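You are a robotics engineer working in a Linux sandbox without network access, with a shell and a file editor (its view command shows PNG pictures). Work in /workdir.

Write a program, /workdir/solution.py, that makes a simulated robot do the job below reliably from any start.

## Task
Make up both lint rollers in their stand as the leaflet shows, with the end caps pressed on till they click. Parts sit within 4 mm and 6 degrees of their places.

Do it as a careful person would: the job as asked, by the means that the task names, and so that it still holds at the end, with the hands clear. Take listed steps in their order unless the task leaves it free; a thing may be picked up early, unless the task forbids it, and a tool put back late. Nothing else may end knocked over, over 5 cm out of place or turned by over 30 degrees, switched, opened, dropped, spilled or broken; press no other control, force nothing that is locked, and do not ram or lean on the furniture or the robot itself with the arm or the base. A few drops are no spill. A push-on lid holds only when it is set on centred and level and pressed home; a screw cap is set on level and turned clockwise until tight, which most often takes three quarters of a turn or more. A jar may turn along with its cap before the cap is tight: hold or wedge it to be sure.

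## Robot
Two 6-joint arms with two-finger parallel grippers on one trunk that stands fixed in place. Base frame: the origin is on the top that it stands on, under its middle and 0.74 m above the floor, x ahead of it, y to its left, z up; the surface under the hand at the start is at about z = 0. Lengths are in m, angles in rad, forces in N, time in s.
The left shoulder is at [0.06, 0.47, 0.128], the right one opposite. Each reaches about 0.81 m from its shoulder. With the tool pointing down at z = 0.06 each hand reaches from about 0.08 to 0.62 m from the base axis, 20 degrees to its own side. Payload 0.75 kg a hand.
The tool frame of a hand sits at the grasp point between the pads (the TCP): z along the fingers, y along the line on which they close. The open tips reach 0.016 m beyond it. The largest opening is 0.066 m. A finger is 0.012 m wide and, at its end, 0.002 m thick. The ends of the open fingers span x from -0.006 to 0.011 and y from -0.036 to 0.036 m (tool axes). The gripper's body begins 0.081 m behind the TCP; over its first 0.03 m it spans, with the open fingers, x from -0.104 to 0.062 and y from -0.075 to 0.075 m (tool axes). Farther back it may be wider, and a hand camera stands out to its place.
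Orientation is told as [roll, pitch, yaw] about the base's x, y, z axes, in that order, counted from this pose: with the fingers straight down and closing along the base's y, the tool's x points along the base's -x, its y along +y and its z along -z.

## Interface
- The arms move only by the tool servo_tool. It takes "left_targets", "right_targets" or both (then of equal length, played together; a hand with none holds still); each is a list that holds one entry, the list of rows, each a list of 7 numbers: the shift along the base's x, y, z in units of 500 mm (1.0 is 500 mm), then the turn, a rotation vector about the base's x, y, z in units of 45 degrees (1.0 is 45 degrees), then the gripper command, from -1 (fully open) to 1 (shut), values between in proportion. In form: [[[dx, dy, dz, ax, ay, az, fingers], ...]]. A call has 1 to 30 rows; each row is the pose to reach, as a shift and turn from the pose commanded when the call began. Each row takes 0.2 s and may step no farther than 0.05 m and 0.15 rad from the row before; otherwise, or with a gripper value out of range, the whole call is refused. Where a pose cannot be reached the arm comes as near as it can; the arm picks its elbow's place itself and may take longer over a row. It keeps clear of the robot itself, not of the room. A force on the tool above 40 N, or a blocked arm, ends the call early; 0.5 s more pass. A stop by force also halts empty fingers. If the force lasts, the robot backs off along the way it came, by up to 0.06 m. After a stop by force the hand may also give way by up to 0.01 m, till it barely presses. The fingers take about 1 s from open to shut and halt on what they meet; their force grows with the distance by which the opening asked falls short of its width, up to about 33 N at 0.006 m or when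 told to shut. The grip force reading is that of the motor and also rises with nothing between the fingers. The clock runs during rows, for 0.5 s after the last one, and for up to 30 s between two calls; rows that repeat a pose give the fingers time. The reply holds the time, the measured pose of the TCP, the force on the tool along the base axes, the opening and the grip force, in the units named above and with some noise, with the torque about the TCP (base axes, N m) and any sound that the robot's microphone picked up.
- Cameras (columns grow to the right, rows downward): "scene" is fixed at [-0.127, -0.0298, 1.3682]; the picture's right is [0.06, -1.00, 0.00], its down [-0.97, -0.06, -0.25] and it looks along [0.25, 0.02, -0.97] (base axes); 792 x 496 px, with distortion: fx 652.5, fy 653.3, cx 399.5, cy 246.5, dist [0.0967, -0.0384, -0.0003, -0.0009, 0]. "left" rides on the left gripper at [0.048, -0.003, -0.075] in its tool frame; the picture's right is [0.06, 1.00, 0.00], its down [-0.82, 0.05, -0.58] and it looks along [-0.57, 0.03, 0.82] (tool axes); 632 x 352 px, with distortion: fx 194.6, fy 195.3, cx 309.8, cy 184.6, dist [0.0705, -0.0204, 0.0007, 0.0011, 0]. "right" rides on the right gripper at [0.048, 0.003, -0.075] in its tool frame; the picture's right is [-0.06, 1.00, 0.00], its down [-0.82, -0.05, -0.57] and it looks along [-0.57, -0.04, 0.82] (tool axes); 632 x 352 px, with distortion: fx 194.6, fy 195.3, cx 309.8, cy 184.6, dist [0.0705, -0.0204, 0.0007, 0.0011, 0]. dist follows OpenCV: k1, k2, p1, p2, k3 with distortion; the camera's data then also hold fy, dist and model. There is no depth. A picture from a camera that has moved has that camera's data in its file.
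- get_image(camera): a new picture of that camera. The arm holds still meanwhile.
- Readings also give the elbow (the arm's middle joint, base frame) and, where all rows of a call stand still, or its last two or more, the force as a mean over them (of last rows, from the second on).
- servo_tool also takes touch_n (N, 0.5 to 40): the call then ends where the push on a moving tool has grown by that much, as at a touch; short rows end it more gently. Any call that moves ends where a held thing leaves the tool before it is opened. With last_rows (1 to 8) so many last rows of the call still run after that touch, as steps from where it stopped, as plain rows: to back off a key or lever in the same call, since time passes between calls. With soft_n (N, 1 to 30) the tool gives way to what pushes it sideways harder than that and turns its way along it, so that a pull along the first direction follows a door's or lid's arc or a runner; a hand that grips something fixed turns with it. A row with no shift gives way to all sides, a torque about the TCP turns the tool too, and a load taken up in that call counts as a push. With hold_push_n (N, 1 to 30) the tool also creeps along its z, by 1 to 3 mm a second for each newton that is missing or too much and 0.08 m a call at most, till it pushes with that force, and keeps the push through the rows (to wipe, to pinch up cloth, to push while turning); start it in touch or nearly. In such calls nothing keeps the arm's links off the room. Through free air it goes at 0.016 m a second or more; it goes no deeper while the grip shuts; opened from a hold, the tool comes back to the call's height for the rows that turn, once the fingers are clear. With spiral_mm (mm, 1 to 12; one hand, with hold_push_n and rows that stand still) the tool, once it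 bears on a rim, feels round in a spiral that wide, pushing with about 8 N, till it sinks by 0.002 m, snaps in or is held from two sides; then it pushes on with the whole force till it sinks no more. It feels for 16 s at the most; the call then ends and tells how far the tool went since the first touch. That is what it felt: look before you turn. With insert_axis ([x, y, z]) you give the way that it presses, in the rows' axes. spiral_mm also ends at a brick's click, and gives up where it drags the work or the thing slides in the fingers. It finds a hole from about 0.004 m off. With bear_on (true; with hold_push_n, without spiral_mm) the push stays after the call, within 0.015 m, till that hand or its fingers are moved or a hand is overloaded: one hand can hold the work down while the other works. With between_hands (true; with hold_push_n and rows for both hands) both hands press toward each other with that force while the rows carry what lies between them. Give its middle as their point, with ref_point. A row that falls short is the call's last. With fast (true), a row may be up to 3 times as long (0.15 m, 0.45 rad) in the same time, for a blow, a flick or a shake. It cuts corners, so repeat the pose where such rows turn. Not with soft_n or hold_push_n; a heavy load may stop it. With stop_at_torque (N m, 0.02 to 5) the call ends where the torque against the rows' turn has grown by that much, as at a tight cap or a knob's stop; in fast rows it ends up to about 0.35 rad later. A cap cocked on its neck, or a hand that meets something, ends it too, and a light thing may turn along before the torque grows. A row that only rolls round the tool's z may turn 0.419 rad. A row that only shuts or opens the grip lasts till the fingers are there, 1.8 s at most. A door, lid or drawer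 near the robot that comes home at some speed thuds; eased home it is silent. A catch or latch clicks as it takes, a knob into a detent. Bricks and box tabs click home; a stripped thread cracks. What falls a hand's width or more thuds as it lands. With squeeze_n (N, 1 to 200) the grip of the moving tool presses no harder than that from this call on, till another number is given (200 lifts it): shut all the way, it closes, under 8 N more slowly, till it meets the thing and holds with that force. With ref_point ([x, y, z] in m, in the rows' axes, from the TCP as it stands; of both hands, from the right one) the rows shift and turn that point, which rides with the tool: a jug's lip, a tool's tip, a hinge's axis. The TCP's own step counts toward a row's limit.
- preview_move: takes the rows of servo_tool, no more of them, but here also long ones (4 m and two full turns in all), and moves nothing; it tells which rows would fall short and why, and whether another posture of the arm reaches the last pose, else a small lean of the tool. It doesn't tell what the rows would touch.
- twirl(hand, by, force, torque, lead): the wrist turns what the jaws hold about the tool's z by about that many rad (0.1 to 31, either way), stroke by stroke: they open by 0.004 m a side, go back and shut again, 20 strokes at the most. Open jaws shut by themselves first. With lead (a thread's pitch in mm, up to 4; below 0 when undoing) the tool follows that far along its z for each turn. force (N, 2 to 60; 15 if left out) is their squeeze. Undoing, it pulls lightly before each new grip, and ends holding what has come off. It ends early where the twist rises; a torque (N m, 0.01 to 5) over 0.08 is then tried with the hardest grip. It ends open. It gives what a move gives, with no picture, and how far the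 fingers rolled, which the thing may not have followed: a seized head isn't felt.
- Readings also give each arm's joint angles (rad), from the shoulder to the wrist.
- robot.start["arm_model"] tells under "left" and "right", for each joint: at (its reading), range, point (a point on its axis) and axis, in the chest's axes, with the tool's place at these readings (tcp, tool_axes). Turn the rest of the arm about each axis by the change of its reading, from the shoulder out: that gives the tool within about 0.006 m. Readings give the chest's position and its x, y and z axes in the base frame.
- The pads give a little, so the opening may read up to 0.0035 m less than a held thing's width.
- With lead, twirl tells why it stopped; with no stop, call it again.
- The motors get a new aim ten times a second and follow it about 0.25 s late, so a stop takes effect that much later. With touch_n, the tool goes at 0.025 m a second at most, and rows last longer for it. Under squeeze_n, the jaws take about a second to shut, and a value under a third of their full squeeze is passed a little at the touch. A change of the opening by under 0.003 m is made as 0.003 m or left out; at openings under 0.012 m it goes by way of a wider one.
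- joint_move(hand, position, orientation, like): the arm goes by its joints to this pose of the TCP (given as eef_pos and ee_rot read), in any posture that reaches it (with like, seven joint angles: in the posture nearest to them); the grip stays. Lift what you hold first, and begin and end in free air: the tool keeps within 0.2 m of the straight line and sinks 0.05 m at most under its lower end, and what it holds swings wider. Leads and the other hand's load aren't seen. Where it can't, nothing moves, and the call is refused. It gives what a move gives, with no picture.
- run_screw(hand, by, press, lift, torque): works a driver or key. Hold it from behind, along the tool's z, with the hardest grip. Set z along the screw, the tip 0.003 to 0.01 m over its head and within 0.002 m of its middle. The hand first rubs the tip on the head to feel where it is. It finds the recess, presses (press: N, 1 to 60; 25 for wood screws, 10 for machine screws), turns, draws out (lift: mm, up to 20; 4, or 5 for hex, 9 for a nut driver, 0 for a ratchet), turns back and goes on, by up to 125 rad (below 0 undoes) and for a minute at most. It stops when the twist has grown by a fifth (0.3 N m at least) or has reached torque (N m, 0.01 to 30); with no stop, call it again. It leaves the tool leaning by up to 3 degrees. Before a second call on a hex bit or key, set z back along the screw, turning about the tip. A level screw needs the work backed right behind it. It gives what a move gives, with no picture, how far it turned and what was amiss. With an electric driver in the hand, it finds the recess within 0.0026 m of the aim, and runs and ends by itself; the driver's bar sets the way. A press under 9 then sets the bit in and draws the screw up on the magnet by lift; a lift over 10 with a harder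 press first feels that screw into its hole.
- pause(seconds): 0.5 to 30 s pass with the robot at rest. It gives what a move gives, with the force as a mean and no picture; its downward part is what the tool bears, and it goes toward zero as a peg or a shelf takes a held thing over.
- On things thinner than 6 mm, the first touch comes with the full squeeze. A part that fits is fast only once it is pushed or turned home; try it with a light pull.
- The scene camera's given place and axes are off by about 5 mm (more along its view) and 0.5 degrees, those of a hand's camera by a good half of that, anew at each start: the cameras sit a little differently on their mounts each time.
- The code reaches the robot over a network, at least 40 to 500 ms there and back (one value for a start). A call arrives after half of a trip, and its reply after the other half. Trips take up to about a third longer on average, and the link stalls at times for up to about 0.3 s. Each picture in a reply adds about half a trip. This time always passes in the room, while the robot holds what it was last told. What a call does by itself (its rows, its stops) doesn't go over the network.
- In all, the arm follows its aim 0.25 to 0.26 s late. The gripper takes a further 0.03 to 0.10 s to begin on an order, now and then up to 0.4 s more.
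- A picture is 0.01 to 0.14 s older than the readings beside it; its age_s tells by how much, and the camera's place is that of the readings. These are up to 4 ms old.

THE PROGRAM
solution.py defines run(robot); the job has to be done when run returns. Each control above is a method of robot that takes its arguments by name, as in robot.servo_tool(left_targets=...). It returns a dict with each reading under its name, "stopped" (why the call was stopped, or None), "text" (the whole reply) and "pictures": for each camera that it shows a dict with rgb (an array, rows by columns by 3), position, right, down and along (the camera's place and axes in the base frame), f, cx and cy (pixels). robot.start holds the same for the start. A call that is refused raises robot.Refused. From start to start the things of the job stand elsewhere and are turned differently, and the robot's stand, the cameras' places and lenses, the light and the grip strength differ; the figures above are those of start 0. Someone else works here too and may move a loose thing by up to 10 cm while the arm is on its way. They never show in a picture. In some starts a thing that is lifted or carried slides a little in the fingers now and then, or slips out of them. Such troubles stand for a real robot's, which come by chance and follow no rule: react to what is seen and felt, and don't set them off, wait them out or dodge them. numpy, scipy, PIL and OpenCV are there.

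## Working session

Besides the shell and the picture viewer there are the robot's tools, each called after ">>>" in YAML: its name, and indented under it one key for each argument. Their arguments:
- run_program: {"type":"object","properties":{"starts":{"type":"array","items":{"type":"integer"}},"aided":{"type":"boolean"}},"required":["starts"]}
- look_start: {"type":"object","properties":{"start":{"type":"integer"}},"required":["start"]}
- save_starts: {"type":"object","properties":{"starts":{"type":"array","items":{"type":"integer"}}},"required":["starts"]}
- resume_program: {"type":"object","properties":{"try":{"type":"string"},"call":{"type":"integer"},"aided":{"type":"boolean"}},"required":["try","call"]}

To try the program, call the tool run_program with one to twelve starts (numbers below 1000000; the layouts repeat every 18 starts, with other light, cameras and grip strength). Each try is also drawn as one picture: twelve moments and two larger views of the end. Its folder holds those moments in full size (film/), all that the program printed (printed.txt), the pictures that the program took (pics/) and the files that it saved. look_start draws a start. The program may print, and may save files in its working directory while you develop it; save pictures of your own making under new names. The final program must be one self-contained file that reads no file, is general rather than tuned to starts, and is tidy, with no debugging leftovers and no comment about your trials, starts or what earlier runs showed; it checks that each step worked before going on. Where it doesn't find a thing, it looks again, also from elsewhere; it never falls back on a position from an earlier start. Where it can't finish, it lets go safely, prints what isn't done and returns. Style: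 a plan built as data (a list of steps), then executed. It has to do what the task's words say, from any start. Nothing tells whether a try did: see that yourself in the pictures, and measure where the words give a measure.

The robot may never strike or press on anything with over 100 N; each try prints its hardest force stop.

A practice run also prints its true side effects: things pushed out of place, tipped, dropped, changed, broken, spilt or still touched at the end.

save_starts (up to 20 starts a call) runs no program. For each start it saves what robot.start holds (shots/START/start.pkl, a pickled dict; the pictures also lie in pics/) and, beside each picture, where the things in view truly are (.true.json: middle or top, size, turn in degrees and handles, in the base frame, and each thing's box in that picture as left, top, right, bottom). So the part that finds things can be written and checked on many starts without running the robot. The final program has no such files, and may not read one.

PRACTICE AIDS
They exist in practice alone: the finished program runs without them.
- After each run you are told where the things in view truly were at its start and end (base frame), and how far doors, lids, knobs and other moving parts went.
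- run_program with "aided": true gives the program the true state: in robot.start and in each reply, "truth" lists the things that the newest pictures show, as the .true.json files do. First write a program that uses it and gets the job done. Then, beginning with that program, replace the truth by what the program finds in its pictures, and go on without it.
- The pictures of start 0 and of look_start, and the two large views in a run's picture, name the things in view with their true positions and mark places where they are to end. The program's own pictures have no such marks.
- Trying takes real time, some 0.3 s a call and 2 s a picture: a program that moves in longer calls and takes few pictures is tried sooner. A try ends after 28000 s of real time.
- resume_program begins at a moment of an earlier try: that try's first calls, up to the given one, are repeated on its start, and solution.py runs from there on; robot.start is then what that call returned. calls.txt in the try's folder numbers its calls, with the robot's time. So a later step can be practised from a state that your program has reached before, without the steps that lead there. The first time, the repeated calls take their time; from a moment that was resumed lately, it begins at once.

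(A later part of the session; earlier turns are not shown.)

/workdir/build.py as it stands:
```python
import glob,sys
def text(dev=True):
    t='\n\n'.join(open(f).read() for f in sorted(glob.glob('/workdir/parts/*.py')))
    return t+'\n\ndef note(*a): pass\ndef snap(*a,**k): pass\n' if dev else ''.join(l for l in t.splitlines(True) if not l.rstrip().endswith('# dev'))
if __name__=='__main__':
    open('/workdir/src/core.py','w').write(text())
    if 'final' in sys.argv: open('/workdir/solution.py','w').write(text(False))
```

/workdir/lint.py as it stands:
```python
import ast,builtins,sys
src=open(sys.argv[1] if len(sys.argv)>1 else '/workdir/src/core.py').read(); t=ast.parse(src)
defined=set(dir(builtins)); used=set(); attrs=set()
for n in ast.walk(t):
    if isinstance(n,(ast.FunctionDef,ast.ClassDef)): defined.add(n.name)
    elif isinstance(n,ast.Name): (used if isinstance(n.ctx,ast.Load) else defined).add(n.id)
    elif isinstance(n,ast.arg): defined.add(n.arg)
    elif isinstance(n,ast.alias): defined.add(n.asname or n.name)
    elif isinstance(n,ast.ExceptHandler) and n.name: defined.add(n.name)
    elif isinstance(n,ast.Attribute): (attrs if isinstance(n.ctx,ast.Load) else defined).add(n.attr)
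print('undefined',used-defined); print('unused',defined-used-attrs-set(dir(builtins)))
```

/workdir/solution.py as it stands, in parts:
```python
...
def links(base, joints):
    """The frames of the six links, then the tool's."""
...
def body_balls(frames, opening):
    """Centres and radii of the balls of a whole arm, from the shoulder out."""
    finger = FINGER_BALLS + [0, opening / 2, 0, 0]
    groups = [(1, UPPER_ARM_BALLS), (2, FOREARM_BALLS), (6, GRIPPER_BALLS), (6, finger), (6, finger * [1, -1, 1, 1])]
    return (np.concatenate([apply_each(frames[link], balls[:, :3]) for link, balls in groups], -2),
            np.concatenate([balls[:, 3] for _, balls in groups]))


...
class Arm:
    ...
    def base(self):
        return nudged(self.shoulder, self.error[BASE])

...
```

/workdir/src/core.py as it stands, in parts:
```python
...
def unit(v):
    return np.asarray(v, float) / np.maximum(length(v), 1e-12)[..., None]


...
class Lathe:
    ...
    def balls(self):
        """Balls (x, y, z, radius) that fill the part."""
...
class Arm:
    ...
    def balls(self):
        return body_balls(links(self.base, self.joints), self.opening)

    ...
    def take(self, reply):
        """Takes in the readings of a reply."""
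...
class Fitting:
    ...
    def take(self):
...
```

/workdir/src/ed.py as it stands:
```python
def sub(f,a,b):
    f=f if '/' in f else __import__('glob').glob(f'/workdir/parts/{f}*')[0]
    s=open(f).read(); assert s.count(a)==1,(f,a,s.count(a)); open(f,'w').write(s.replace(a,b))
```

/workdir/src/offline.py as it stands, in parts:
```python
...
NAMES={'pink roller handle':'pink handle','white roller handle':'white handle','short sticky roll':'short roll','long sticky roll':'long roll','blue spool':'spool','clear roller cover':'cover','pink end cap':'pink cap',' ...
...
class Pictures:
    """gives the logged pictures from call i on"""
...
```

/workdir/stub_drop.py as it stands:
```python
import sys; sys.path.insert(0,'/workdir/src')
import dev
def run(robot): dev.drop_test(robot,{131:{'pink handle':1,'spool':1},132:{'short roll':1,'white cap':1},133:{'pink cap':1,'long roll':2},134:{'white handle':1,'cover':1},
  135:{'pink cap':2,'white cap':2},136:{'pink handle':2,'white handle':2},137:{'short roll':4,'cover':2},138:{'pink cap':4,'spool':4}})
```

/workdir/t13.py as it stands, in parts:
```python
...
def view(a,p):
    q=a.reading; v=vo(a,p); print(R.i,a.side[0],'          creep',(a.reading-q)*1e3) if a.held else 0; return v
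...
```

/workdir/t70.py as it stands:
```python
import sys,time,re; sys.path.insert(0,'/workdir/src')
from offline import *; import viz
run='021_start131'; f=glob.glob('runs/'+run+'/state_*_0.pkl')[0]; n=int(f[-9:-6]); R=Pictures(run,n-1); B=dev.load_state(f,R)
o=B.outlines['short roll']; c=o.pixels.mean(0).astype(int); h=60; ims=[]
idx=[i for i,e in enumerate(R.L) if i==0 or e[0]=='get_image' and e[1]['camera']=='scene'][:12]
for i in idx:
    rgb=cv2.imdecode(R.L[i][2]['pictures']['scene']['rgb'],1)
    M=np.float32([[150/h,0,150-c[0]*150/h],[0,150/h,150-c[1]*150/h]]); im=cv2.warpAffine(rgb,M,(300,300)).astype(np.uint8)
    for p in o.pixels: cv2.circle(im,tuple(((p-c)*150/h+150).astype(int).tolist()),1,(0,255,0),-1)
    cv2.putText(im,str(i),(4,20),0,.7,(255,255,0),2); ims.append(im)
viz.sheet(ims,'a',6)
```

View /workdir/pics/a.png

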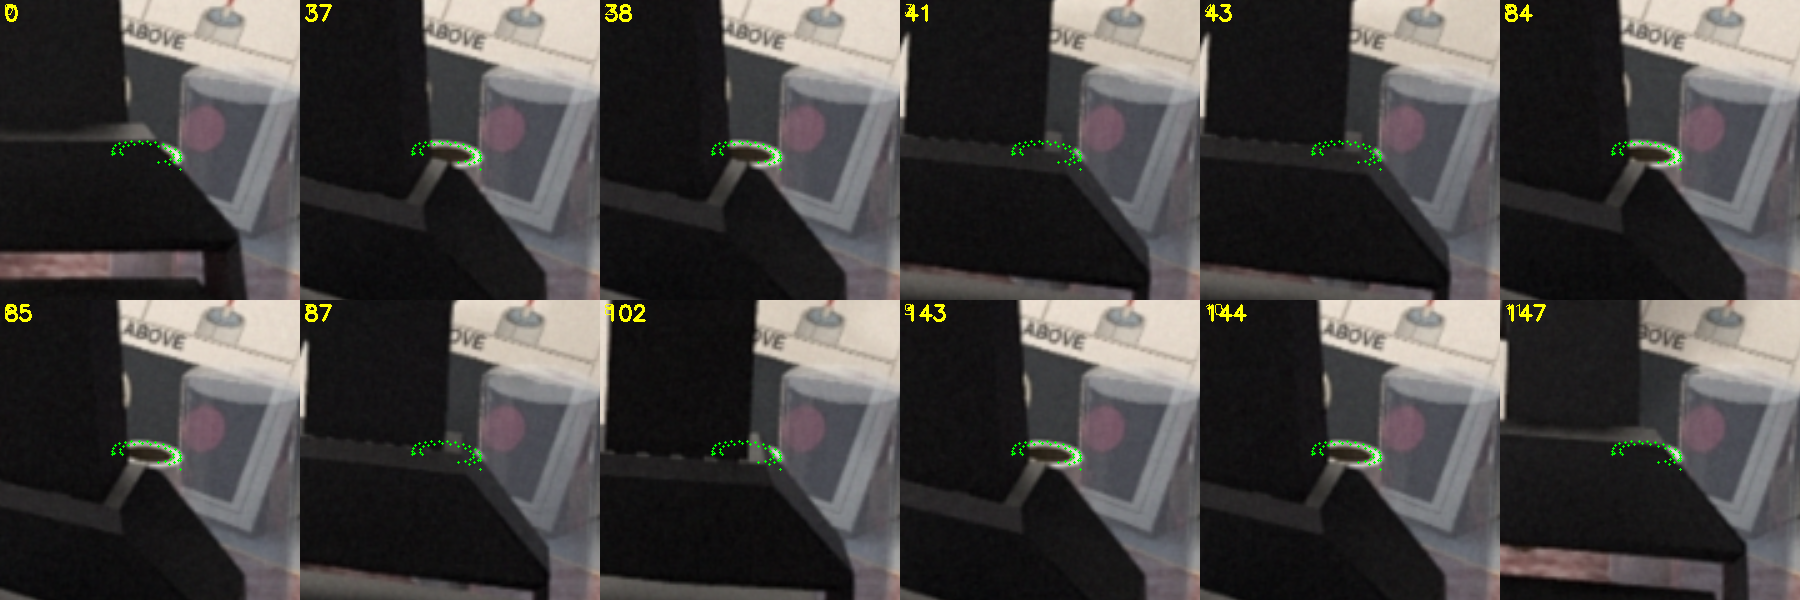

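```bash
cd /workdir && cat parts/40_kinematics.py; sed -n 1,110p parts/30_fit.py; cat >> t70.py <<'E'
eye=o.view.eye; print('eye',eye*1e3)
for i in (41,87,102,147):
    for e in R.L[1:i]:
        if e[0]=='joint_move':
            a=B.arms[e[1]['hand']=='right']; a.held=None; a.take(e[2])
    c,r=B.arms[1].balls()
    p=o.points; d=unit(p-eye); 
    t=((c-eye)@d.T); dist=np.sqrt(np.maximum(((c-eye)**2).sum(1)[:,None]-t**2,0))-r[:,None]
    k=dist.min(1).argmin(); print(i,B.arms[1].joints,'ball',k,c[k]*1e3,r[k],np.sort(dist.min(0))[[0,len(p)//2,-1]]*1e3, 'closest',(eye+d[len(p)//2]*t[k,len(p)//2])*1e3)
E
python3 t70.py
```

```text
# ---------------------------------------------------------------------------------------------
# The arm's build. Joint angles may be stacked along any leading axes.
# ---------------------------------------------------------------------------------------------

SIDES = {"left": 1.0, "right": -1.0}
SHOULDER = np.array([0.06, 0.47, 0.128])
UPPER_ARM, FOREARM, HAND = np.array([0.05955, 0.0, 0.3]), 0.3, 0.1997
CHAIN = [(pose(), 2), (pose(), 1), (shifted(spun(1, -90 * DEG), UPPER_ARM), 1), (pose(p=X * FOREARM), 0),
         (pose(), 1), (pose(), 0)]
TOOL = shifted(spun(1, 90 * DEG), X * HAND)
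HAND_CAMERA = np.array([0.0475, -0.0028, -0.0753])
FINGERS_DOWN = np.diag([-1.0, 1.0, -1.0])
LOWEST = np.array([-3.054, -1.815, 0.035, -3.054, -1.833, -3.054])
HIGHEST = np.array([3.054, 1.222, 3.107, 3.054, 2.199, 3.054])
WIDEST, FINGERTIP = 0.066, 0.016
SWEEP = np.array([0.5, 0.5, 0.45, 0.2, 0.25, 0.13])     # about how far the hand sweeps for a radian of each joint
MASSES = [(1, UPPER_ARM / 2, 0.8), (2, X * 0.15, 0.85), (5, np.array([0.08, 0.0, 0.01]), 0.75)]

# Balls (x, y, z, radius) that enclose each link; those of a finger are counted from its inner face.
UPPER_ARM_BALLS = MM * np.array([(0, 0, 160, 42), (0, 0, 220, 42), (0, 0, 285, 42), (60, 0, 300, 72)])
FOREARM_BALLS = MM * np.array([(75, 0, 0, 50), (130, 0, 0, 45), (185, 0, 0, 45), (240, 0, 0, 45), (295, 0, 0, 47)])
GRIPPER_BALLS = MM * np.array([(0, 0, -160, 44), (0, 0, -122, 44), (-82, 0, -113, 37), (-50, 0, -122, 30),
                               (53, 0, -84, 30), (32, 0, -105, 22),
                               *((x, y, -92, 21) for x in (-9, 9) for y in (-58, -35, -12, 12, 35, 58))])
FINGER_BALLS = MM * np.array([(side * x, y, z, radius) for side in (-1, 1) for x, y, z, radius in (
    (3, 1.5, 13.5, 2.5), (4, 3, 6, 3), (5, 5, -1, 4.5), (7, 7.5, -10, 5.5), (9, 10, -20, 7), (12, 13, -31, 8.5),
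    (15, 16, -43, 11), (9, 22, -62, 15), (8, 24, -76, 16))])


def links(base, joints):
    """The frames of the six links, then the tool's."""
    frames = []
    for k, (offset, axis) in enumerate(CHAIN):
        base = base @ offset @ spun(axis, joints[..., k])
        frames.append(base)
    return [*frames, base @ TOOL]


def joints_for(base, tool, bend, margin=0.15):
    """The angles that put the tool at a pose, the wrist bent down (1) or up (-1); NaN where it is out of reach."""
    wrist = inv(base) @ tool @ inv(TOOL)
    x, y, z = np.moveaxis(wrist[..., :3, 3], -1, 0)
    upper, skew = length(UPPER_ARM), np.arctan2(UPPER_ARM[0], UPPER_ARM[2])
    cosine = (x * x + y * y + z * z - upper ** 2 - FOREARM ** 2) / (2 * upper * FOREARM)
    elbow = np.arccos(np.clip(cosine, -1, 1))
    waist = np.arctan2(y, x)
    lean = np.arctan2(np.hypot(x, y), z) - np.arctan2(FOREARM * np.sin(elbow), upper + FOREARM * np.cos(elbow))
    M = spun(1, 90 * DEG - lean - elbow) @ spun(2, -waist) @ wrist
    joints = np.stack(np.broadcast_arrays(
        waist, lean - skew, elbow + skew, np.arctan2(bend * M[..., 1, 0], -bend * M[..., 2, 0]),
        bend * np.arccos(np.clip(M[..., 0, 0], -1, 1)), np.arctan2(bend * M[..., 0, 1], bend * M[..., 0, 2])), -1)
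    within = (elbow > 0.1 + 2 * margin) & ((joints > LOWEST + margin) & (joints < HIGHEST - margin)).all(-1)
    return np.where(within[..., None], joints, np.nan)


def leverage(frames, point):
    """For each joint, a row: how a point that rides on the tool shifts, and how it turns."""
    axes = np.array([frame[:3, axis] for frame, (_, axis) in zip(frames, CHAIN)])
    return np.hstack([np.cross(axes, point - np.array(frames)[:6, :3, 3]), axes])


def load(joints):
    """The torque that the arm's own weight puts on each joint."""
    frames = links(pose(), joints)
    return sum(-9.81 * mass * leverage(frames, apply(frames[link], centre))[:, 2] * (np.arange(6) <= link)
               for link, centre, mass in MASSES)


def body_balls(frames, opening):
    """Centres and radii of the balls of a whole arm, from the shoulder out."""
    finger = FINGER_BALLS + [0, opening / 2, 0, 0]
    groups = [(1, UPPER_ARM_BALLS), (2, FOREARM_BALLS), (6, GRIPPER_BALLS), (6, finger), (6, finger * [1, -1, 1, 1])]
    return (np.concatenate([apply_each(frames[link], balls[:, :3]) for link, balls in groups], -2),
            np.concatenate([balls[:, 3] for _, balls in groups]))
# ---------------------------------------------------------------------------------------------
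# Fitting the shapes' edges to pictures
# ---------------------------------------------------------------------------------------------

STEP = 0.5          # px between the samples across an edge
EDGE_NOISE = 1.2    # px; neighbouring samples err together, so this is more than their scatter
REDDISH = 0.3       # the logarithm of red over green from which a colour is that of the felt or of a pink part


class Frame:
    """A pose, in the world or riding on another frame."""

    def __init__(self, T, parent=None):
        self.T, self.parent = T, parent

    @property
    def world(self):
        return self.parent.world @ self.T if self.parent else self.T

    def rides_on(self, other):
        return self is other or (self.parent is not None and self.parent.rides_on(other))

    def attach(self, parent):
        self.T, self.parent = (inv(parent.world) if parent else np.eye(4)) @ self.world, parent


class Thing(Frame):
    def __init__(self, name, T, parent=None, shape=None):
        super().__init__(T, parent)
        self.name, self.shape = name, shape or SHAPES[name]

    def at(self, height):
        return apply(self.world, Z * height)

    @property
    def axis(self):
        return self.world[:3, 2]

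    @property
    def middle(self):
        return self.at(self.shape.height / 2)

    def hides(self, eye, points):
        back = inv(self.world)
        return self.shape.hides(apply(back, eye), apply(back, points))

    def distance(self, points):
        return self.shape.distance(apply(inv(self.world), points))


def camera_pose(picture):
    axes = np.column_stack([picture["right"], picture["down"], picture["along"]])
    return pose(rot(turn_of(axes)), picture["position"])


class View(Frame):
    """A picture with its lens, its camera's pose and what of the robot stands in its way."""

    def __init__(self, picture):
        super().__init__(camera_pose(picture))
        self.rgb = cv2.GaussianBlur(picture["rgb"].astype(np.float32), (0, 0), 0.6)
        self.focal = np.array([picture["f"], picture.get("fy", picture["f"])])
        self.centre = np.array([picture["cx"], picture["cy"]])
        self.dist = np.array(picture.get("dist", np.zeros(5)), float)
        self.size = np.array(self.rgb.shape[1::-1])
        self.free = np.ones(self.rgb.shape[:2], bool)
        self.robot_balls, self.reading, self.placed = None, None, False

    @property
    def eye(self):
        return self.world[:3, 3]

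    def project(self, points):
        """Pixels of world points; those far outside the field of view land far outside the picture."""
        local = apply(inv(self.world), points)
        depth = np.maximum(local[..., 2], 1e-4)
        x, y = local[..., 0] / depth, local[..., 1] / depth
        k1, k2, p1, p2 = self.dist[:4]
        r2 = np.minimum(x * x + y * y, 1.1 * ((self.size / 2 / self.focal) ** 2).sum())
        gain = 1 + k1 * r2 + k2 * r2 * r2 + 2 * np.clip(p1 * y + p2 * x, -0.02, 0.02)
        return np.stack([x * gain + p2 * r2, y * gain + p1 * r2], -1) * self.focal + self.centre

    def rays(self, pixels):
        plane = ((np.asarray(pixels, float) - self.centre) / self.focal).reshape(-1, 1, 2)
        plane = cv2.undistortPoints(plane, np.eye(3), self.dist).reshape(-1, 2)
        return unit(np.column_stack([plane, np.ones(len(plane))]) @ self.world[:3, :3].T)

    def shows(self, points, things=()):
        """Which points lie in the picture, with neither the robot nor any of the things before them."""
        pixels = self.project(points)
        seen = ((pixels > 3) & (pixels < self.size - 4)).all(-1)
        column, row = np.rint(pixels[seen]).astype(int).T
        seen[seen] = self.free[row, column]
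        if self.robot_balls is not None:
            seen[seen] = ~behind_balls(self.eye, points[seen], *self.robot_balls)
        for thing in things:
            seen[seen] = ~thing.hides(self.eye, points[seen])
        return seen

    def narrowed(self, point, radius):
        """The same view, showing only what is near a point."""
        view, spot = copy(self), np.zeros(self.free.shape, np.uint8)
        pixels = int(radius * self.focal[0] / length(point - self.eye))
        cv2.circle(spot, self.project(point).astype(int).tolist(), pixels, 1, -1)
        view.free = self.free & (spot > 0)
        return view

    def sample(self, pixels, image=None):
        pixels = pixels.astype(np.float32)
        image = self.rgb if image is None else image
eye [-317.  -739.9  361.3]
41 [ 0.6  0.1  1.9  0.2  1.4  0.5] ball 45 [ 302.4 -252.6  108.8] 0.0025 [ 37.8  51.1  64.7] closest [ 323.5 -303.1   78.6]
87 [ 0.6  0.1  1.9  0.2  1.4  0.5] ball 45 [ 303.3 -252.5  108.2] 0.0025 [ 37.2  50.5  64.5] closest [ 324.2 -302.6   78.3]
102 [ 0.8  0.   2.   0.3  1.   0.6] ball 0 [  58.6 -445.9  290.1] 0.042 [ 54.4  57.4  63.6] closest [  49.  -490.3  199.8]
147 [ 0.7  0.4  1.4  0.1  1.6  0.9] ball 0 [ 102.9 -407.7  277. ] 0.042 [ 62.7  66.   73.4] closest [  94.9 -459.   179.5]
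```

```bash
cd /workdir && cp solution.py final_v1.py && grep -n "\.balls()" parts/*.py && python3 - <<'E'
import sys; sys.path.insert(0,'src')
from ed import sub
sub('50','''    def balls(self):
        return body_balls(links(self.base, self.joints), self.opening)
''','''    def balls(self):
        """Centres and radii of balls round all of the arm that can get in a camera's way, the shoulder too."""
        centres, radii = body_balls(links(self.base, self.joints), self.opening)
        return np.vstack([centres, (centres[0] + self.base[:3, 3]) / 2]), np.append(radii, 0.06)
''')
E
python3 build.py && python3 lint.py && cp stub_drop.py solution.py
```

```text
parts/60_planning.py:37:            carried = arm.held.shape.balls()
parts/75_bench.py:111:        view.robot_balls = self.other(arm).balls()
parts/75_bench.py:125:        centres, radii = map(np.concatenate, zip(*(arm.balls() for arm in self.arms)))
parts/80_work.py:132:        bench, part, balls = self.bench, self.part, self.part.shape.balls()
undefined set()
unused {'coarse', 'hue', 'run'}
```

>>> run_program:
  starts: [134,135,137,138]
  aided: true

```text
start 134: the program ran to its end; ended at 890 s after 633 calls; force stops 0; side effects: none; picture: runs/023_start134/film.png
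truly, at the start (base frame, m): pink roller handle middle [0.312, -0.231, 0.03], turned -90.0 degrees; short sticky roll middle [0.221, -0.112, 0.04], turned 155.0 degrees; white roller handle middle [0.317, 0.169, 0.037], turned -90.0 degrees; blue spool middle [0.228, -0.02, 0.059], turned 96.0 degrees; long sticky roll middle [0.208, 0.061, 0.058], turned 49.0 degrees; clear roller cover middle [0.286, -0.309, 0.073], turned 160.0 degrees; pink end cap middle [0.465, -0.323, 0.013], turned -165.0 degrees; white end cap middle [0.172, -0.043, 0.015], turned -97.0 degrees; roller stand middle [0.315, -0.032, 0.031], turned -90.0 degrees; red felt board middle [0.315, -0.032, 0.019], turned -90.0 degrees; lint roller leaflet middle [0.585, -0.032, 0.133], turned -90.0 degrees; pink t-shirt middle [0.384, -0.556, 0.041], its own corners (two of the hem, then the upper outer ends) [[0.465, -0.56, 0.006], [0.379, -0.579, 0.006], [0.363, -0.474, 0.015], [0.442, -0.615, 0.01]], the middle of its top edge [0.289, -0.503, 0.006], 16% lying open; small washing tub middle [0.39, -0.552, 0.045], turned 90.0 degrees
truly, at the end (base frame, m): pink roller handle middle [0.316, -0.077, 0.094], turned 51.0 degrees; short sticky roll middle [0.315, -0.078, 0.128], turned 170.0 degrees; white roller handle middle [0.315, 0.01, 0.128], turned 57.0 degrees; long sticky roll middle [0.314, 0.008, 0.178], turned 20.0 degrees; clear roller cover middle [0.315, 0.009, 0.188], turned -88.0 degrees; pink end cap middle [0.316, -0.077, 0.17], turned -120.0 degrees; white end cap middle [0.315, 0.01, 0.239], turned -20.0 degrees; pink t-shirt middle [0.384, -0.556, 0.041], its own corners (two of the hem, then the upper outer ends) [[0.465, -0.56, 0.006], [0.379, -0.579, 0.006], [0.363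, -0.474, 0.015], [0.442, -0.615, 0.01]], the middle of its top edge [0.289, -0.503, 0.006], 16% lying open; small washing tub middle [0.39, -0.552, 0.045], turned 90.0 degrees; roller stand middle [0.315, -0.032, 0.031], turned -90.0 degrees; lint roller leaflet middle [0.585, -0.032, 0.133], turned -90.0 degrees; red felt board middle [0.315, -0.032, 0.019], turned -90.0 degrees
Fitting the white handle: the white handle slipped from the fingers.
Fitting the white handle: the white handle had to be laid where it can be gripped.
Fitting the cover: the cover slipped from the fingers.
Both rollers are made up.

start 135: the program ran to its end; ended at 821 s after 683 calls; force stops 0; side effects: none; picture: runs/023_start135/film.png
truly, at the start (base frame, m): pink roller handle middle [0.363, -0.181, 0.03], turned -90.0 degrees; short sticky roll middle [0.201, -0.147, 0.032], turned -164.0 degrees; white roller handle middle [0.367, 0.219, 0.037], turned -90.0 degrees; blue spool middle [0.246, 0.11, 0.059], turned 7.0 degrees; long sticky roll middle [0.144, 0.195, 0.019], turned 91.0 degrees; clear roller cover middle [0.43, -0.307, 0.073], turned 14.0 degrees; pink end cap middle [0.208, 0.012, 0.008], turned -99.0 degrees; white end cap middle [0.219, 0.297, 0.014], turned 9.0 degrees; roller stand middle [0.365, 0.018, 0.031], turned -90.0 degrees; red felt board middle [0.365, 0.018, 0.019], turned -90.0 degrees; lint roller leaflet middle [0.631, 0.034, 0.133], turned -90.0 degrees
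truly, at the end (base frame, m): pink roller handle middle [0.366, -0.028, 0.094], turned -23.0 degrees; short sticky roll middle [0.366, -0.028, 0.128], turned -148.0 degrees; white roller handle middle [0.366, 0.06, 0.128], turned 155.0 degrees; blue spool middle [0.365, 0.059, 0.179], turned 52.0 degrees; long sticky roll middle [0.365, 0.059, 0.178], turned -46.0 degrees; clear roller cover middle [0.365, 0.06, 0.188], turned 104.0 degrees; pink end cap middle [0.366, -0.028, 0.17], turned -7.0 degrees; white end cap middle [0.366, 0.06, 0.239], turned 103.0 degrees; pink t-shirt middle [0.434, -0.506, 0.041], its own corners (two of the hem, then the upper outer ends) [[0.515, -0.509, 0.006], [0.429, -0.529, 0.006], [0.414, -0.424, 0.015], [0.492, -0.565, 0.01]], the middle of its top edge [0.339, -0.452, 0.006], 16% lying open; small washing tub middle [0.44, -0.502, 0.045], turned 90.0 degrees; roller stand middle [0.365, 0.018, 0.031], turned -90.0 degrees; red felt board middle [0.365, 0.018, 0.019], turned -90.0 degrees; lint roller leaflet middle [0.631, 0.034, 0.133], turned -90.0 degrees
Fitting the pink cap: the pink cap slipped from the fingers.
Fitting the white cap: the white cap slipped from the fingers.
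Fitting the cover: the cover is not where it was.
Fitting the cover: the cover is not where it was.
Both rollers are made up.

start 137: the program ran to its end; ended at 317 s after 227 calls; force stops 0; side effects: none; picture: runs/023_start137/film.png
truly, at the start (base frame, m): pink roller handle middle [0.313, -0.231, 0.03], turned -90.0 degrees; short sticky roll middle [0.424, -0.414, 0.032], turned -68.0 degrees; white roller handle middle [0.317, 0.169, 0.037], turned -90.0 degrees; blue spool middle [0.224, 0.287, 0.059], turned 50.0 degrees; long sticky roll middle [0.151, 0.298, 0.05], turned -47.0 degrees; clear roller cover middle [0.32, -0.414, 0.065], turned -123.0 degrees; pink end cap middle [0.165, -0.13, 0.013], turned 118.0 degrees; white end cap middle [0.4, 0.356, 0.008], turned 154.0 degrees; roller stand middle [0.315, -0.032, 0.031], turned -90.0 degrees; red felt board middle [0.315, -0.032, 0.019], turned -90.0 degrees; lint roller leaflet middle [0.575, 0.001, 0.133], turned -89.0 degrees
truly, at the end (base frame, m): pink roller handle middle [0.315, -0.077, 0.094], turned -69.0 degrees; short sticky roll middle [0.315, -0.077, 0.128], turned 69.0 degrees; white roller handle middle [0.317, 0.169, 0.037], turned -90.0 degrees; blue spool middle [0.224, 0.287, 0.059], turned 50.0 degrees; long sticky roll middle [0.151, 0.298, 0.05], turned -47.0 degrees; clear roller cover middle [0.32, -0.414, 0.065], turned -123.0 degrees; pink end cap middle [0.165, -0.13, 0.013], turned 118.0 degrees; white end cap middle [0.4, 0.356, 0.008], turned 154.0 degrees; pink t-shirt middle [0.384, -0.556, 0.041], its own corners (two of the hem, then the upper outer ends) [[0.465, -0.56, 0.006], [0.379, -0.579, 0.006], [0.364, -0.474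, 0.015], [0.442, -0.615, 0.01]], the middle of its top edge [0.289, -0.503, 0.006], 16% lying open; small washing tub middle [0.39, -0.552, 0.045], turned 90.0 degrees; roller stand middle [0.315, -0.032, 0.031], turned -90.0 degrees; red felt board middle [0.315, -0.032, 0.019], turned -90.0 degrees; lint roller leaflet middle [0.575, 0.001, 0.133], turned -89.0 degrees
Fitting the short roll: the short roll slipped from the fingers.
Stopped, as the short roll cannot be found. Not fitted: short roll, pink cap, white handle, spool, long roll, white cap, cover.

start 138: the program ran to its end; ended at 348 s after 283 calls; force stops 0; side effects: lr small cap is still touched; picture: runs/023_start138/film.png
truly, at the start (base frame, m): pink roller handle middle [0.313, -0.181, 0.03], turned -90.0 degrees; short sticky roll middle [0.188, -0.191, 0.04], turned 103.0 degrees; white roller handle middle [0.317, 0.219, 0.037], turned -90.0 degrees; blue spool middle [0.278, 0.361, 0.059], turned -147.0 degrees; long sticky roll middle [0.326, 0.283, 0.058], turned -99.0 degrees; clear roller cover middle [0.442, -0.313, 0.073], turned 28.0 degrees; pink end cap middle [0.359, -0.368, 0.008], turned -35.0 degrees; white end cap middle [0.188, 0.051, 0.016], turned -59.0 degrees; roller stand middle [0.315, 0.018, 0.031], turned -90.0 degrees; red felt board middle [0.315, 0.018, 0.019], turned -90.0 degrees; lint roller leaflet middle [0.585, 0.018, 0.133], turned -90.0 degrees; pink t-shirt middle [0.384, -0.506, 0.041], its own corners (two of the hem, then the upper outer ends) [[0.465, -0.51, 0.006], [0.379, -0.529, 0.006], [0.364, -0.424, 0.015], [0.442, -0.565, 0.01]], the middle of its top edge [0.289, -0.453, 0.006], 16% lying open
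truly, at the end (base frame, m): pink roller handle middle [0.315, -0.028, 0.094], turned -81.0 degrees; short sticky roll middle [0.316, -0.028, 0.128], turned 135.0 degrees; white roller handle middle [0.317, 0.219, 0.037], turned -90.0 degrees; blue spool middle [0.278, 0.361, 0.059], turned -147.0 degrees; long sticky roll middle [0.326, 0.283, 0.058], turned -99.0 degrees; clear roller cover middle [0.442, -0.313, 0.073], turned 28.0 degrees; white end cap middle [0.188, 0.051, 0.016], turned -59.0 degrees; pink t-shirt middle [0.384, -0.506, 0.041], its own corners (two of the hem, then the upper outer ends) [[0.465, -0.51, 0.006], [0.379, -0.529, 0.006], [0.364, -0.424, 0.015], [0.442, -0.565, 0.01]], the middle of its top edge [0.289, -0.453, 0.006], 16% lying open; small washing tub middle [0.39, -0.502, 0.045], turned 90.0 degrees; roller stand middle [0.315, 0.018, 0.031], turned -90.0 degrees; lint roller leaflet middle [0.585, 0.018, 0.133], turned -90.0 degrees; red felt board middle [0.315, 0.018, 0.019], turned -90.0 degrees
Fitting the pink cap: the pink cap slipped from the fingers.
Stopped, as the pink cap cannot be found. Not fitted: pink cap, white handle, spool, long roll, white cap, cover.
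```

View /workdir/runs/023_start138/film.png

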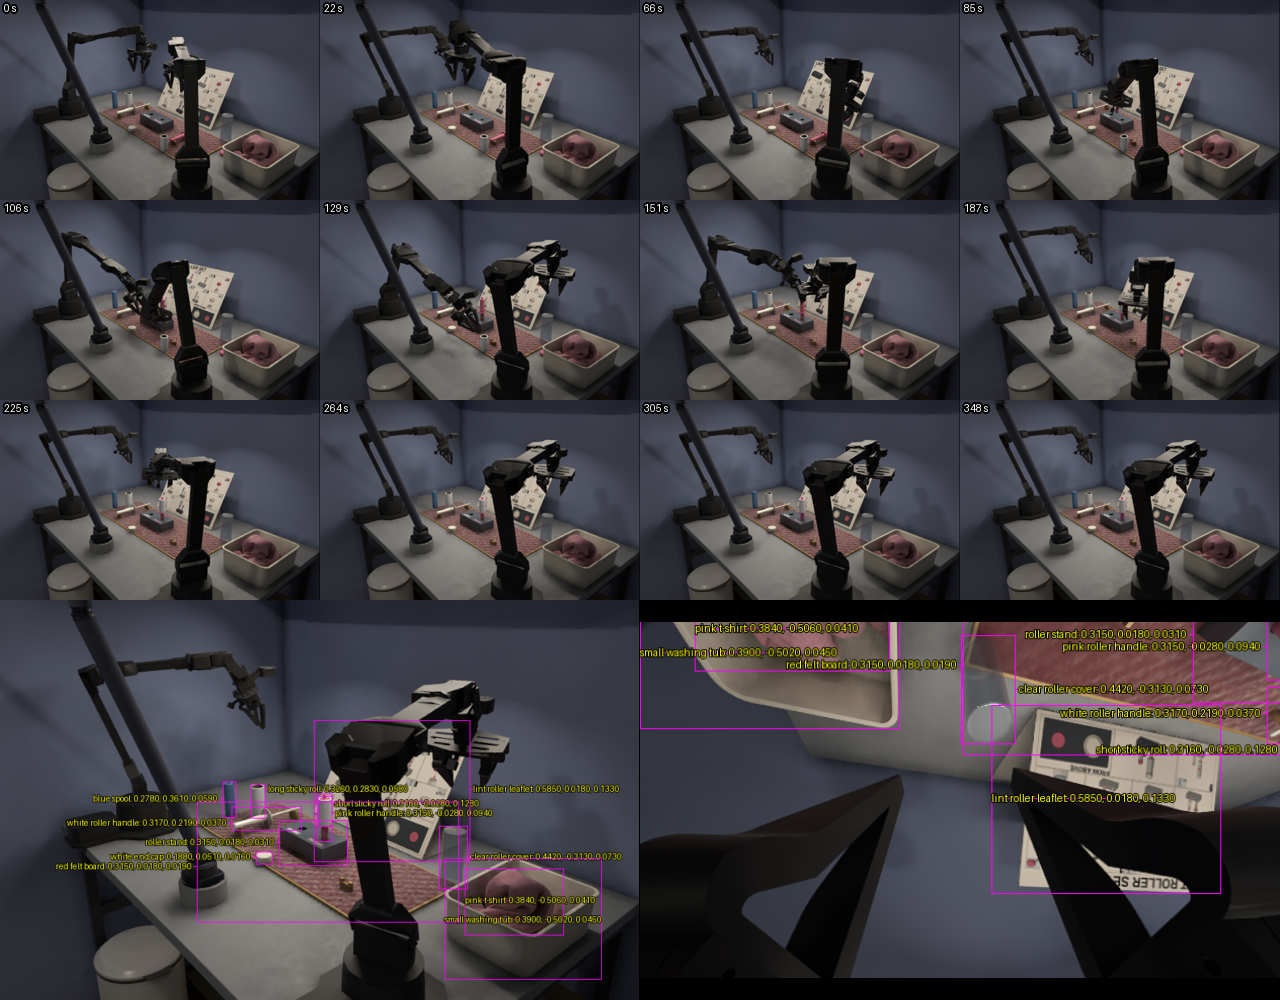

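```bash
cd /workdir && for s in 137 138; do echo == $s; grep -n -A14 TESTDROP runs/023_start$s/out.txt | cut -c1-250; done; grep -E "TROUBLE|sight cover|found cover|found white cap|plan white cap" runs/023_start135/out.txt | cut -c1-200; grep cpu runs/023*/out.txt
```

```text
== 137
75:104 TESTDROP short roll [309.9 -83.9 214.4]
76-105     servo right 160.8 F [5.2, 13.3, 2.0] open 0.0658 0.0  
77-106     servo right 166.0 F [3.7, 7.8, 1.1] open 0.0 0.0  
78-106 TROUBLE the short roll slipped from the fingers
79-108     servo right 170.6 F [4.3, 9.0, 1.8] open 0.0545 0.0  
80-109     servo right 173.8 F [0.4, 1.5, 1.3] open 0.0545 0.1  
81-111 look left [-0.  -0.5 -0.7  3.1  0.4  1. ] True [[0.94, 35.0], [0.77, 38.0]]
82-112 look right [ 0.4  0.5 -1.3  0.3  0.9  2.1] True [[0.8, 40.0], [0.68, 44.0]]
83-151 place [[0.95, 0.89, 0.93, 0.86, 0.83, 0.96], [0.95, 0.86, 0.94, 0.95, 0.86, 0.98]] [-11.1  -7.6   2.9   6.7  -4.7  -0.6] [-9.8 -6.3  1.3 -2.5 -2.5  1.1]
84-151 low short roll 0.16 339
85-188 place [[0.92, 0.8, 0.87, 0.9, 0.87, 0.95], [0.98, 0.94, 0.94, 0.96, 0.81, 0.96]] [-11.4  -7.7   3.5   7.   -5.   -0.6] [-9.8 -6.3  1.5 -2.3 -2.9  1.1]
86-188 low short roll 0.13 299
87-227 place [[0.97, 0.88, 0.92, 0.82, 0.83, 0.94], [0.97, 0.87, 0.93, 0.93, 0.9, 0.98]] [-11.6  -7.8   3.8   7.2  -5.1  -0.6] [-9.9 -6.4  1.6 -2.  -3.2  1.1]
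88-227 low short roll 0.17 480
89-227 cpu 168.37
== 138
124:161 TESTDROP pink cap [316.2 -20.  198.7]
125-162     servo right 215.2 F [-0.8, 2.3, 0.8] open 0.0659 0.0  
126-163     servo right 217.0 F [-0.4, 2.6, 1.9] open 0.0 15.8  
127-163 TROUBLE the pink cap slipped from the fingers
128-165     servo right 221.2 F [0.1, 2.2, 2.8] open 0.0551 0.0  
129-166     servo right 224.6 F [-2.3, -5.0, -4.9] open 0.0551 0.1  
130-168 look left [ 0.   0.7 -0.1  0.4  1.3 -1.5] True [[0.91, 38.0], [0.78, 40.0]]
131-169 look right [ 0.2  0.6 -0.5 -0.3  1.2  2.8] True [[0.74, 35.0], [0.76, 77.0]]
132-210 place [[0.91, 0.86, 0.83, 0.76, 0.9, 0.95], [0.96, 0.85, 0.91, 0.87, 0.79, 0.94]] [ 1.2  9.8  3.2  1.5  4.2  1.8] [-5.9  6.8  0.4  0.3  0.2  0.2]
133-210 low pink cap 0.1 304
134-246 place [[0.91, 0.84, 0.85, 0.89, 0.84, 0.96], [0.97, 0.88, 0.89, 0.88, 0.9, 0.94]] [ 1.1  9.9  3.5  1.7  4.   1.8] [-6.1  6.6  0.6  0.2  0.2  0.1]
135-246 low pink cap 0.12 169
136-283 place [[0.97, 0.81, 0.87, 0.83, 0.87, 0.95], [0.96, 0.92, 0.89, 0.92, 0.78, 0.95]] [ 1.2  9.8  3.7  1.8  3.8  1.8] [-6.2  6.5  0.7  0.1  0.1  0.1]
137-283 low pink cap 0.0901 164
138-283 cpu 169.38
36 found white cap [ 215.2  304.2    6.7] [-0.3 -0.   0.9] [0.77, 0.76, 0.51, 0.49, 0.48]
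36 found cover [ 425.3 -300.4    8. ] [ 0.  0.  1.] [0.71, 0.71, 0.38, 0.37, 0.36]
151 TROUBLE the pink cap slipped from the fingers
382 plan white cap left 1.53 slope 55.0 h 19.01 [-0.7 -0.1  2.2 -0.2  1.2  2.6]
404 TROUBLE the white cap slipped from the fingers
410 found white cap [ 356.3  220.     8. ] [ 0.  0.  1.] [0.61, 0.6, 0.37, 0.36, 0.34]
449 found white cap [ 356.6  220.3    8. ] [ 0.  0.  1.] [0.75, 0.75, 0.48, 0.44, 0.43]
450 plan white cap left 1.74 slope 45.0 h 17.78 [-0.2  0.2  2.1 -0.9  1.1  2.2]
520 sight cover [-0.8  0.6 -1.7] [ 0.  0.  1.] 0.38 172
522 sight cover [-1.5 -0.3  0.1] [ 0.  0.  1.] 0.32 190
522 TROUBLE the cover is not where it was
574 found cover [ 425.9 -299.6    8. ] [ 0.  0.  1.] [0.65, 0.65, 0.63, 0.63, 0.35]
584 sight cover [-0.5 -0.9 -0.3] [ 0. -0.  1.] 0.34 185
584 TROUBLE the cover is not where it was
629 found cover [ 425.4 -300.3    8. ] [ 0.  0.  1.] [0.67, 0.67, 0.65, 0.65, 0.4]
637 sight cover [ 0.1 -0.   0. ] [-0. -0.  1.] 0.57 186
639 sight cover [-0.7 -0.2 -0.2] [-0. -0.  1.] 0.59 201
runs/023_start134/out.txt:633 cpu 276.5
runs/023_start135/out.txt:683 cpu 256.52
runs/023_start137/out.txt:227 cpu 168.37
runs/023_start138/out.txt:283 cpu 169.38
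```

```bash
cd /workdir && cat > t71.py <<'E'
import sys; sys.path.insert(0,'/workdir/src')
from offline import *
R=Pictures(sys.argv[1],0); last=None
for i,(n,k,r) in enumerate(R.L):
    for e in r.get('truth') or []:
        if NAMES.get(e['name'])==sys.argv[2] and i>=int(sys.argv[3]):
            print(i,n,k.get('camera') if k else '',np.array(e['centre'])*1e3,e['tilt'])
E
python3 t71.py 023_start138 'pink cap' 160 | head -20
```

```text
160 get_image scene [337. -44. 212.] 7
161 joint_move None [312. -27. 199.] 0
162 servo_tool None [  4.  59.  16.] 91
163 servo_tool None [  4.  59.  16.] 91
164 pause None [  4.  59.  16.] 91
165 servo_tool None [  4.  59.  16.] 91
166 servo_tool None [  4.  59.  16.] 91
167 get_image scene [  4.  59.  16.] 91
168 get_image left [  4.  59.  16.] 91
183 get_image left [  4.  59.  16.] 91
184 joint_move None [  4.  59.  16.] 91
185 get_image left [  4.  59.  16.] 91
186 joint_move None [  4.  59.  16.] 91
187 joint_move None [  4.  59.  16.] 91
216 get_image left [  4.  59.  16.] 91
217 joint_move None [  4.  59.  16.] 91
222 get_image left [  4.  59.  16.] 91
223 joint_move None [  4.  59.  16.] 91
224 joint_move None [  4.  59.  16.] 91
233 get_image right [  4.  59.  16.] 91
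```

```bash
cd /workdir && sed -n 110,302p parts/30_fit.py; ls runs/020_start118/dump | head -80 | tr '\n' ' '
```

```text
        image = self.rgb if image is None else image
        return cv2.remap(image, pixels[..., 0], pixels[..., 1], cv2.INTER_LINEAR, borderMode=cv2.BORDER_REPLICATE)


class Loose:
    """How far a fit may move a frame: spreads of shift and turn, in axes of its parent, about a pivot of its own."""

    def __init__(self, frame, shift, turn, pivot=np.zeros(3), axes=np.eye(3)):
        self.frame, self.start, self.pivot = frame, frame.T, np.asarray(pivot, float)
        spread = np.concatenate([np.broadcast_to(shift, 3), np.broadcast_to(turn, 3)])
        self.basis = (np.kron(np.eye(2), axes) * spread)[:, spread > 0]

    def set(self, x):
        move = self.basis @ x
        self.frame.T = shifted(turned(self.start, move[3:], apply(self.start, self.pivot)), move[:3])

    def slopes(self, points, pull):
        """How pull . point changes with each parameter, for points that ride on the frame."""
        R = self.frame.parent.world[:3, :3] if self.frame.parent else np.eye(3)
        arm = points - apply(self.frame.world, self.pivot)
        return np.hstack([pull @ R, np.cross(arm, pull) @ R]) @ self.basis


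def cue_fits(inner, outer):
    """For each cue, how well the colours on the two sides of an edge go with it (0 to 1)."""
    red, green, blue = np.moveaxis(np.log((inner + 12) / (outer + 12)), -1, 0)
    light, either = (red + green + blue) / 6, np.full_like(red, 0.04)
    pale = np.minimum(np.maximum(light, either), REDDISH - np.log((inner[..., 0] + 12) / (inner[..., 1] + 12)))
    tells = np.stack([either, pale, light, -light, red - green + 0.6 * np.maximum(light, 0),
                      blue - red, blue - red, either, green - 0.6 * blue - 0.1])
    return 1 / (1 + np.exp(np.clip(0.5 - tells / 0.03, -20, 20)))


class Outline:
    """The edges of one thing that one view shows, and how the picture runs across them."""

    def __init__(self, view, thing, others):
        self.view, self.thing = view, thing
        T = thing.world
        rows = thing.shape.edges(apply(inv(T), view.eye), view.focal[0])
        rows = rows[view.shows(apply(T, rows[:, :3]), [thing, *(each for each in others if each.name != thing.name)])]
        self.local, self.cue = rows[:, :3], rows[:, 9].astype(int)
        self.points = apply(T, self.local)
        self.pixels = view.project(self.points)
        slope = (view.project(self.points[:, None] + 1e-5 * np.eye(3)) - self.pixels[:, None]) / 1e-5
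        along, outward = (np.einsum("nk,nkj->nj", rows[:, k:k + 3] @ T[:3, :3].T, slope) for k in (3, 6))
        across = unit(along[:, ::-1] * [1, -1])
        self.across = across * np.where((across * outward).sum(1) < 0, -1, 1)[:, None]
        self.pull = np.einsum("nkj,nj->nk", slope, self.across)

    def slopes(self, loose):
        return np.hstack([each.slopes(self.points, self.pull)
                          * (int(self.thing.rides_on(each.frame)) - int(self.view.rides_on(each.frame)))
                          for each in loose])

    def sides(self, view):
        """The logarithms of the colours just inside and just outside the edges, in a view from the same place."""
        beside = self.across[:, None] * [[2], [3], [4]]
        return np.log([view.sample(self.pixels[:, None] + by).mean(1) + 12 for by in (-beside, beside)])

    def scan(self, reach):
        """Offsets across the edges; there the steepness of the picture, and how like each edge it is (0 to 1)."""
        offsets = np.arange(-reach - 2, reach + 2 + STEP / 2, STEP)
        pixels = self.pixels[:, None] + self.across[:, None] * offsets[:, None]
        aside = (self.across[:, ::-1] * [1.2, -1.2])[:, None]
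        colour = sum(self.view.sample(pixels + k * aside) for k in (-1, 0, 1)) / 3
        steep = length(colour[:, 5:-3] - colour[:, 3:-5]) / np.sqrt(3)
        if HAZY in self.cue:    # clear plastic shows less by its edge than by where its bluish tint ends
            fading = ndimage.gaussian_filter1d(np.log((colour[..., 0] + 12) / (colour[..., 2] + 12)), 2.5, order=1)
            steep += (np.clip(fading, 0, 0.02) * 4 * (colour.mean(-1) + 12))[:, 4:-4]
        right_way = cue_fits(colour[:, :-8], colour[:, 8:])[self.cue, np.arange(len(self.cue))]
        contrast = steep / (colour[:, 4:-4].mean(-1) + 40)
        likeness = contrast ** 2 / (contrast ** 2 + 0.02 ** 2) * (0.25 + 0.75 * right_way)
        return offsets[4:-4], steep, likeness

    def match(self, reach):
        """For each sample, how far off the best edge within reach lies and how good it is."""
        offsets, steep, likeness = self.scan(np.ceil(reach) + 1)
        before, here, after = steep[:, :-2], steep[:, 1:-1], steep[:, 2:]
        peaks = ((here >= before) & (here > after)) * likeness[:, 1:-1]
        best = (peaks * np.sqrt(here) * np.exp(-(offsets[1:-1] / reach) ** 2)).argmax(1)
        before, here, after, good = (a[np.arange(len(best)), best] for a in (before, here, after, peaks))
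        between = np.clip((after - before) / np.maximum(4 * here - 2 * before - 2 * after, 1e-6), -0.5, 0.5)
        return offsets[1:-1][best] + STEP * between, good


class Fit:
    """Moves the loose frames till the things' edges lie on the edges in the views. Where they err together,
    coupling is the root of their joint covariance."""

    def __init__(self, views, things, loose, others=(), coupling=None):
        self.views, self.things, self.loose, self.others = views, things, loose, [*things, *others]
        for each in loose:
            each.start = each.frame.T
        self.cuts = np.cumsum([each.basis.shape[1] for each in loose])
        self.x = np.zeros(self.cuts[-1])
        self.covariance = np.eye(len(self.x))
        self.coupling = self.covariance if coupling is None else coupling

    def set(self, x):
        self.x = x
        for each, part in zip(self.loose, np.split(self.coupling @ x, self.cuts[:-1])):
            each.set(part)

    def slopes(self, outlines):
        return np.vstack([outline.slopes(self.loose) for outline in outlines]) @ self.coupling

    def outlines(self):
        found = (Outline(view, thing, self.others) for view in self.views for thing in self.things)
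        return [outline for outline in found if len(outline.local)]

    def search(self, rounds=(1.0, 0.3)):
        """Tries many poses at once, each round in a narrower share of the allowed spread."""
        for share in rounds:
            outlines = self.outlines()
            if not outlines:
                break
            slopes = self.slopes(outlines)
            reach = int(np.clip(3 * share * np.percentile(length(slopes), 80), 4, 45))
            likeness = []
            for outline in outlines:
                _, steep, like = outline.scan(reach)
                likeness.append(like * (steep / (ndimage.maximum_filter1d(steep, 7) + 1e-6)) ** 4)
            chosen = random.permutation(len(slopes))[:400]
            effect, ways = np.linalg.eigh(slopes.T @ slopes / len(slopes))
            ways = ways[:, effect >= min((0.3 / share) ** 2, effect[-1])]
            slopes = np.float32(slopes[chosen] @ ways / STEP)
            self.set(self.x + ways @ self.anneal(slopes, np.vstack(likeness)[chosen], self.x @ ways, share))
        return self

    @staticmethod
    def anneal(slopes, likeness, x, share):
        middle, last = likeness.shape[1] // 2, likeness.shape[1] - 1
        rows = np.arange(len(slopes)) * likeness.shape[1]
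        elite, scatter = np.zeros((1, len(x))), share * np.eye(len(x))
        for width in np.geomspace(max(middle / 8, 1.5), 1.0, 7):
            table = ndimage.gaussian_filter1d(ndimage.maximum_filter1d(likeness, 2 * int(width) + 1), width)
            table[:, [0, last]] = table.mean()
            tries = elite[random.integers(len(elite), size=900)] + random.normal(size=(900, len(x))) @ scatter.T
            tries[:len(elite)] = elite
            places = np.clip(tries.astype(np.float32) @ slopes.T + (middle + 0.5), 0, last).astype(np.int32)
            score = table.ravel()[places + rows].mean(1) - 0.006 * ((x + tries) ** 2).sum(1)
            elite = tries[np.argsort(-score)[:40]]
            scatter = 0.6 * np.linalg.cholesky(np.atleast_2d(np.cov(elite.T)) + 1e-6 * np.eye(len(x)))
        return elite[0]

    def refine(self, reaches=(3.0, 2.0, 1.5)):
        """Robust least squares on the nearest edges."""
        for reach in reaches:
            outlines = self.outlines()
            if not outlines:
                break
            wanted, good = np.hstack([outline.match(reach) for outline in outlines])
            slopes = self.slopes(outlines)
            step = np.zeros(len(self.x))
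            for scale in np.geomspace(reach, max(reach / 4, 0.45), 6):
                weight = good / (1 + ((wanted - slopes @ step) / scale) ** 2) ** 2 / EDGE_NOISE ** 2
                self.covariance = np.linalg.inv(slopes.T * weight @ slopes + np.eye(len(step)))
                step = self.covariance @ (slopes.T * weight @ wanted - self.x)
            self.set(self.x + step)
        return self

    def best_of(self, count):
        """Searches and refines several times over, and keeps what the views bear out best."""
        results = []
        for rounds in range(2, count + 2):
            self.set(0 * self.x)
            self.search(np.geomspace(1, 0.3, rounds)).refine()
            results.append((sum(support(self.views, thing, self.others)[0] for thing in self.things),
                            self.x, self.covariance))
        _, x, self.covariance = max(results, key=first)
        self.set(x)
        return self


def support(views, thing, others=()):
    """The share of a thing's expected edges that the views bear out, and how many samples that rests on."""
    outlines = [Outline(view, thing, others) for view in views]
    matches = [outline.match(1.5) for outline in outlines if len(outline.local)]
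    if not matches:
        return 0.0, 0
    offset, good = np.hstack(matches)
    return float(np.mean(good * np.exp(-(offset / 1.2) ** 2))), len(good)


def best_fit(views, thing, others, spreads, pivot, starts=None):
    """Fits a thing from each start with each spread (of shift and turn), and keeps what the views bear out best."""
    results = []
    for start, (shift, turn) in product(starts or [thing.T], spreads):
        thing.T = start
        Fit(views, [thing], [Loose(thing, shift, turn, pivot)], others).search().refine()
        results.append((support(views, thing, others)[0], thing.T))
    _, thing.T = max(results, key=first)
042_sight_pinkhandle.pkl 044_sight_pinkhandle.pkl 059_measure_pinkhandle.pkl 064_measure_pinkhandle.pkl 069_measure_pinkhandle.pkl 072_measure_pinkhandle.pkl 076_measure_pinkhandle.pkl 080_measure_pinkhandle.pkl 092_sight_shortroll.pkl 094_sight_shortroll.pkl 112_measure_shortroll.pkl 122_measure_shortroll.pkl 125_measure_shortroll.pkl 129_measure_shortroll.pkl 133_measure_shortroll.pkl 148_sight_pinkcap.pkl 150_sight_pinkcap.pkl 166_measure_pinkcap.pkl 176_measure_pinkcap.pkl 183_measure_pinkcap.pkl 186_measure_pinkcap.pkl 191_measure_pinkcap.pkl 202_sight_whitehandle.pkl 204_sight_whitehandle.pkl 222_measure_whitehandle.pkl 227_measure_whitehandle.pkl 237_measure_whitehandle.pkl 240_measure_whitehandle.pkl 244_measure_whitehandle.pkl 248_measure_whitehandle.pkl 263_sight_spool.pkl 265_sight_spool.pkl 279_measure_spool.pkl 288_measure_spool.pkl 291_measure_spool.pkl 297_measure_spool.pkl 301_measure_spool.pkl 314_sight_longroll.pkl 316_sight_longroll.pkl 331_measure_longroll.pkl 339_measure_longroll.pkl 342_measure_longroll.pkl 348_measure_longroll.pkl 352_measure_longroll.pkl 363_sight_whitecap.pkl 365_sight_whitecap.pkl 382_measure_whitecap.pkl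 392_measure_whitecap.pkl 400_measure_whitecap.pkl 403_measure_whitecap.pkl 408_measure_whitecap.pkl 422_sight_cover.pkl 424_sight_cover.pkl 437_measure_cover.pkl 445_measure_cover.pkl 451_measure_cover.pkl 454_measure_cover.pkl 460_measure_cover.pkl 464_measure_cover.pkl 
```

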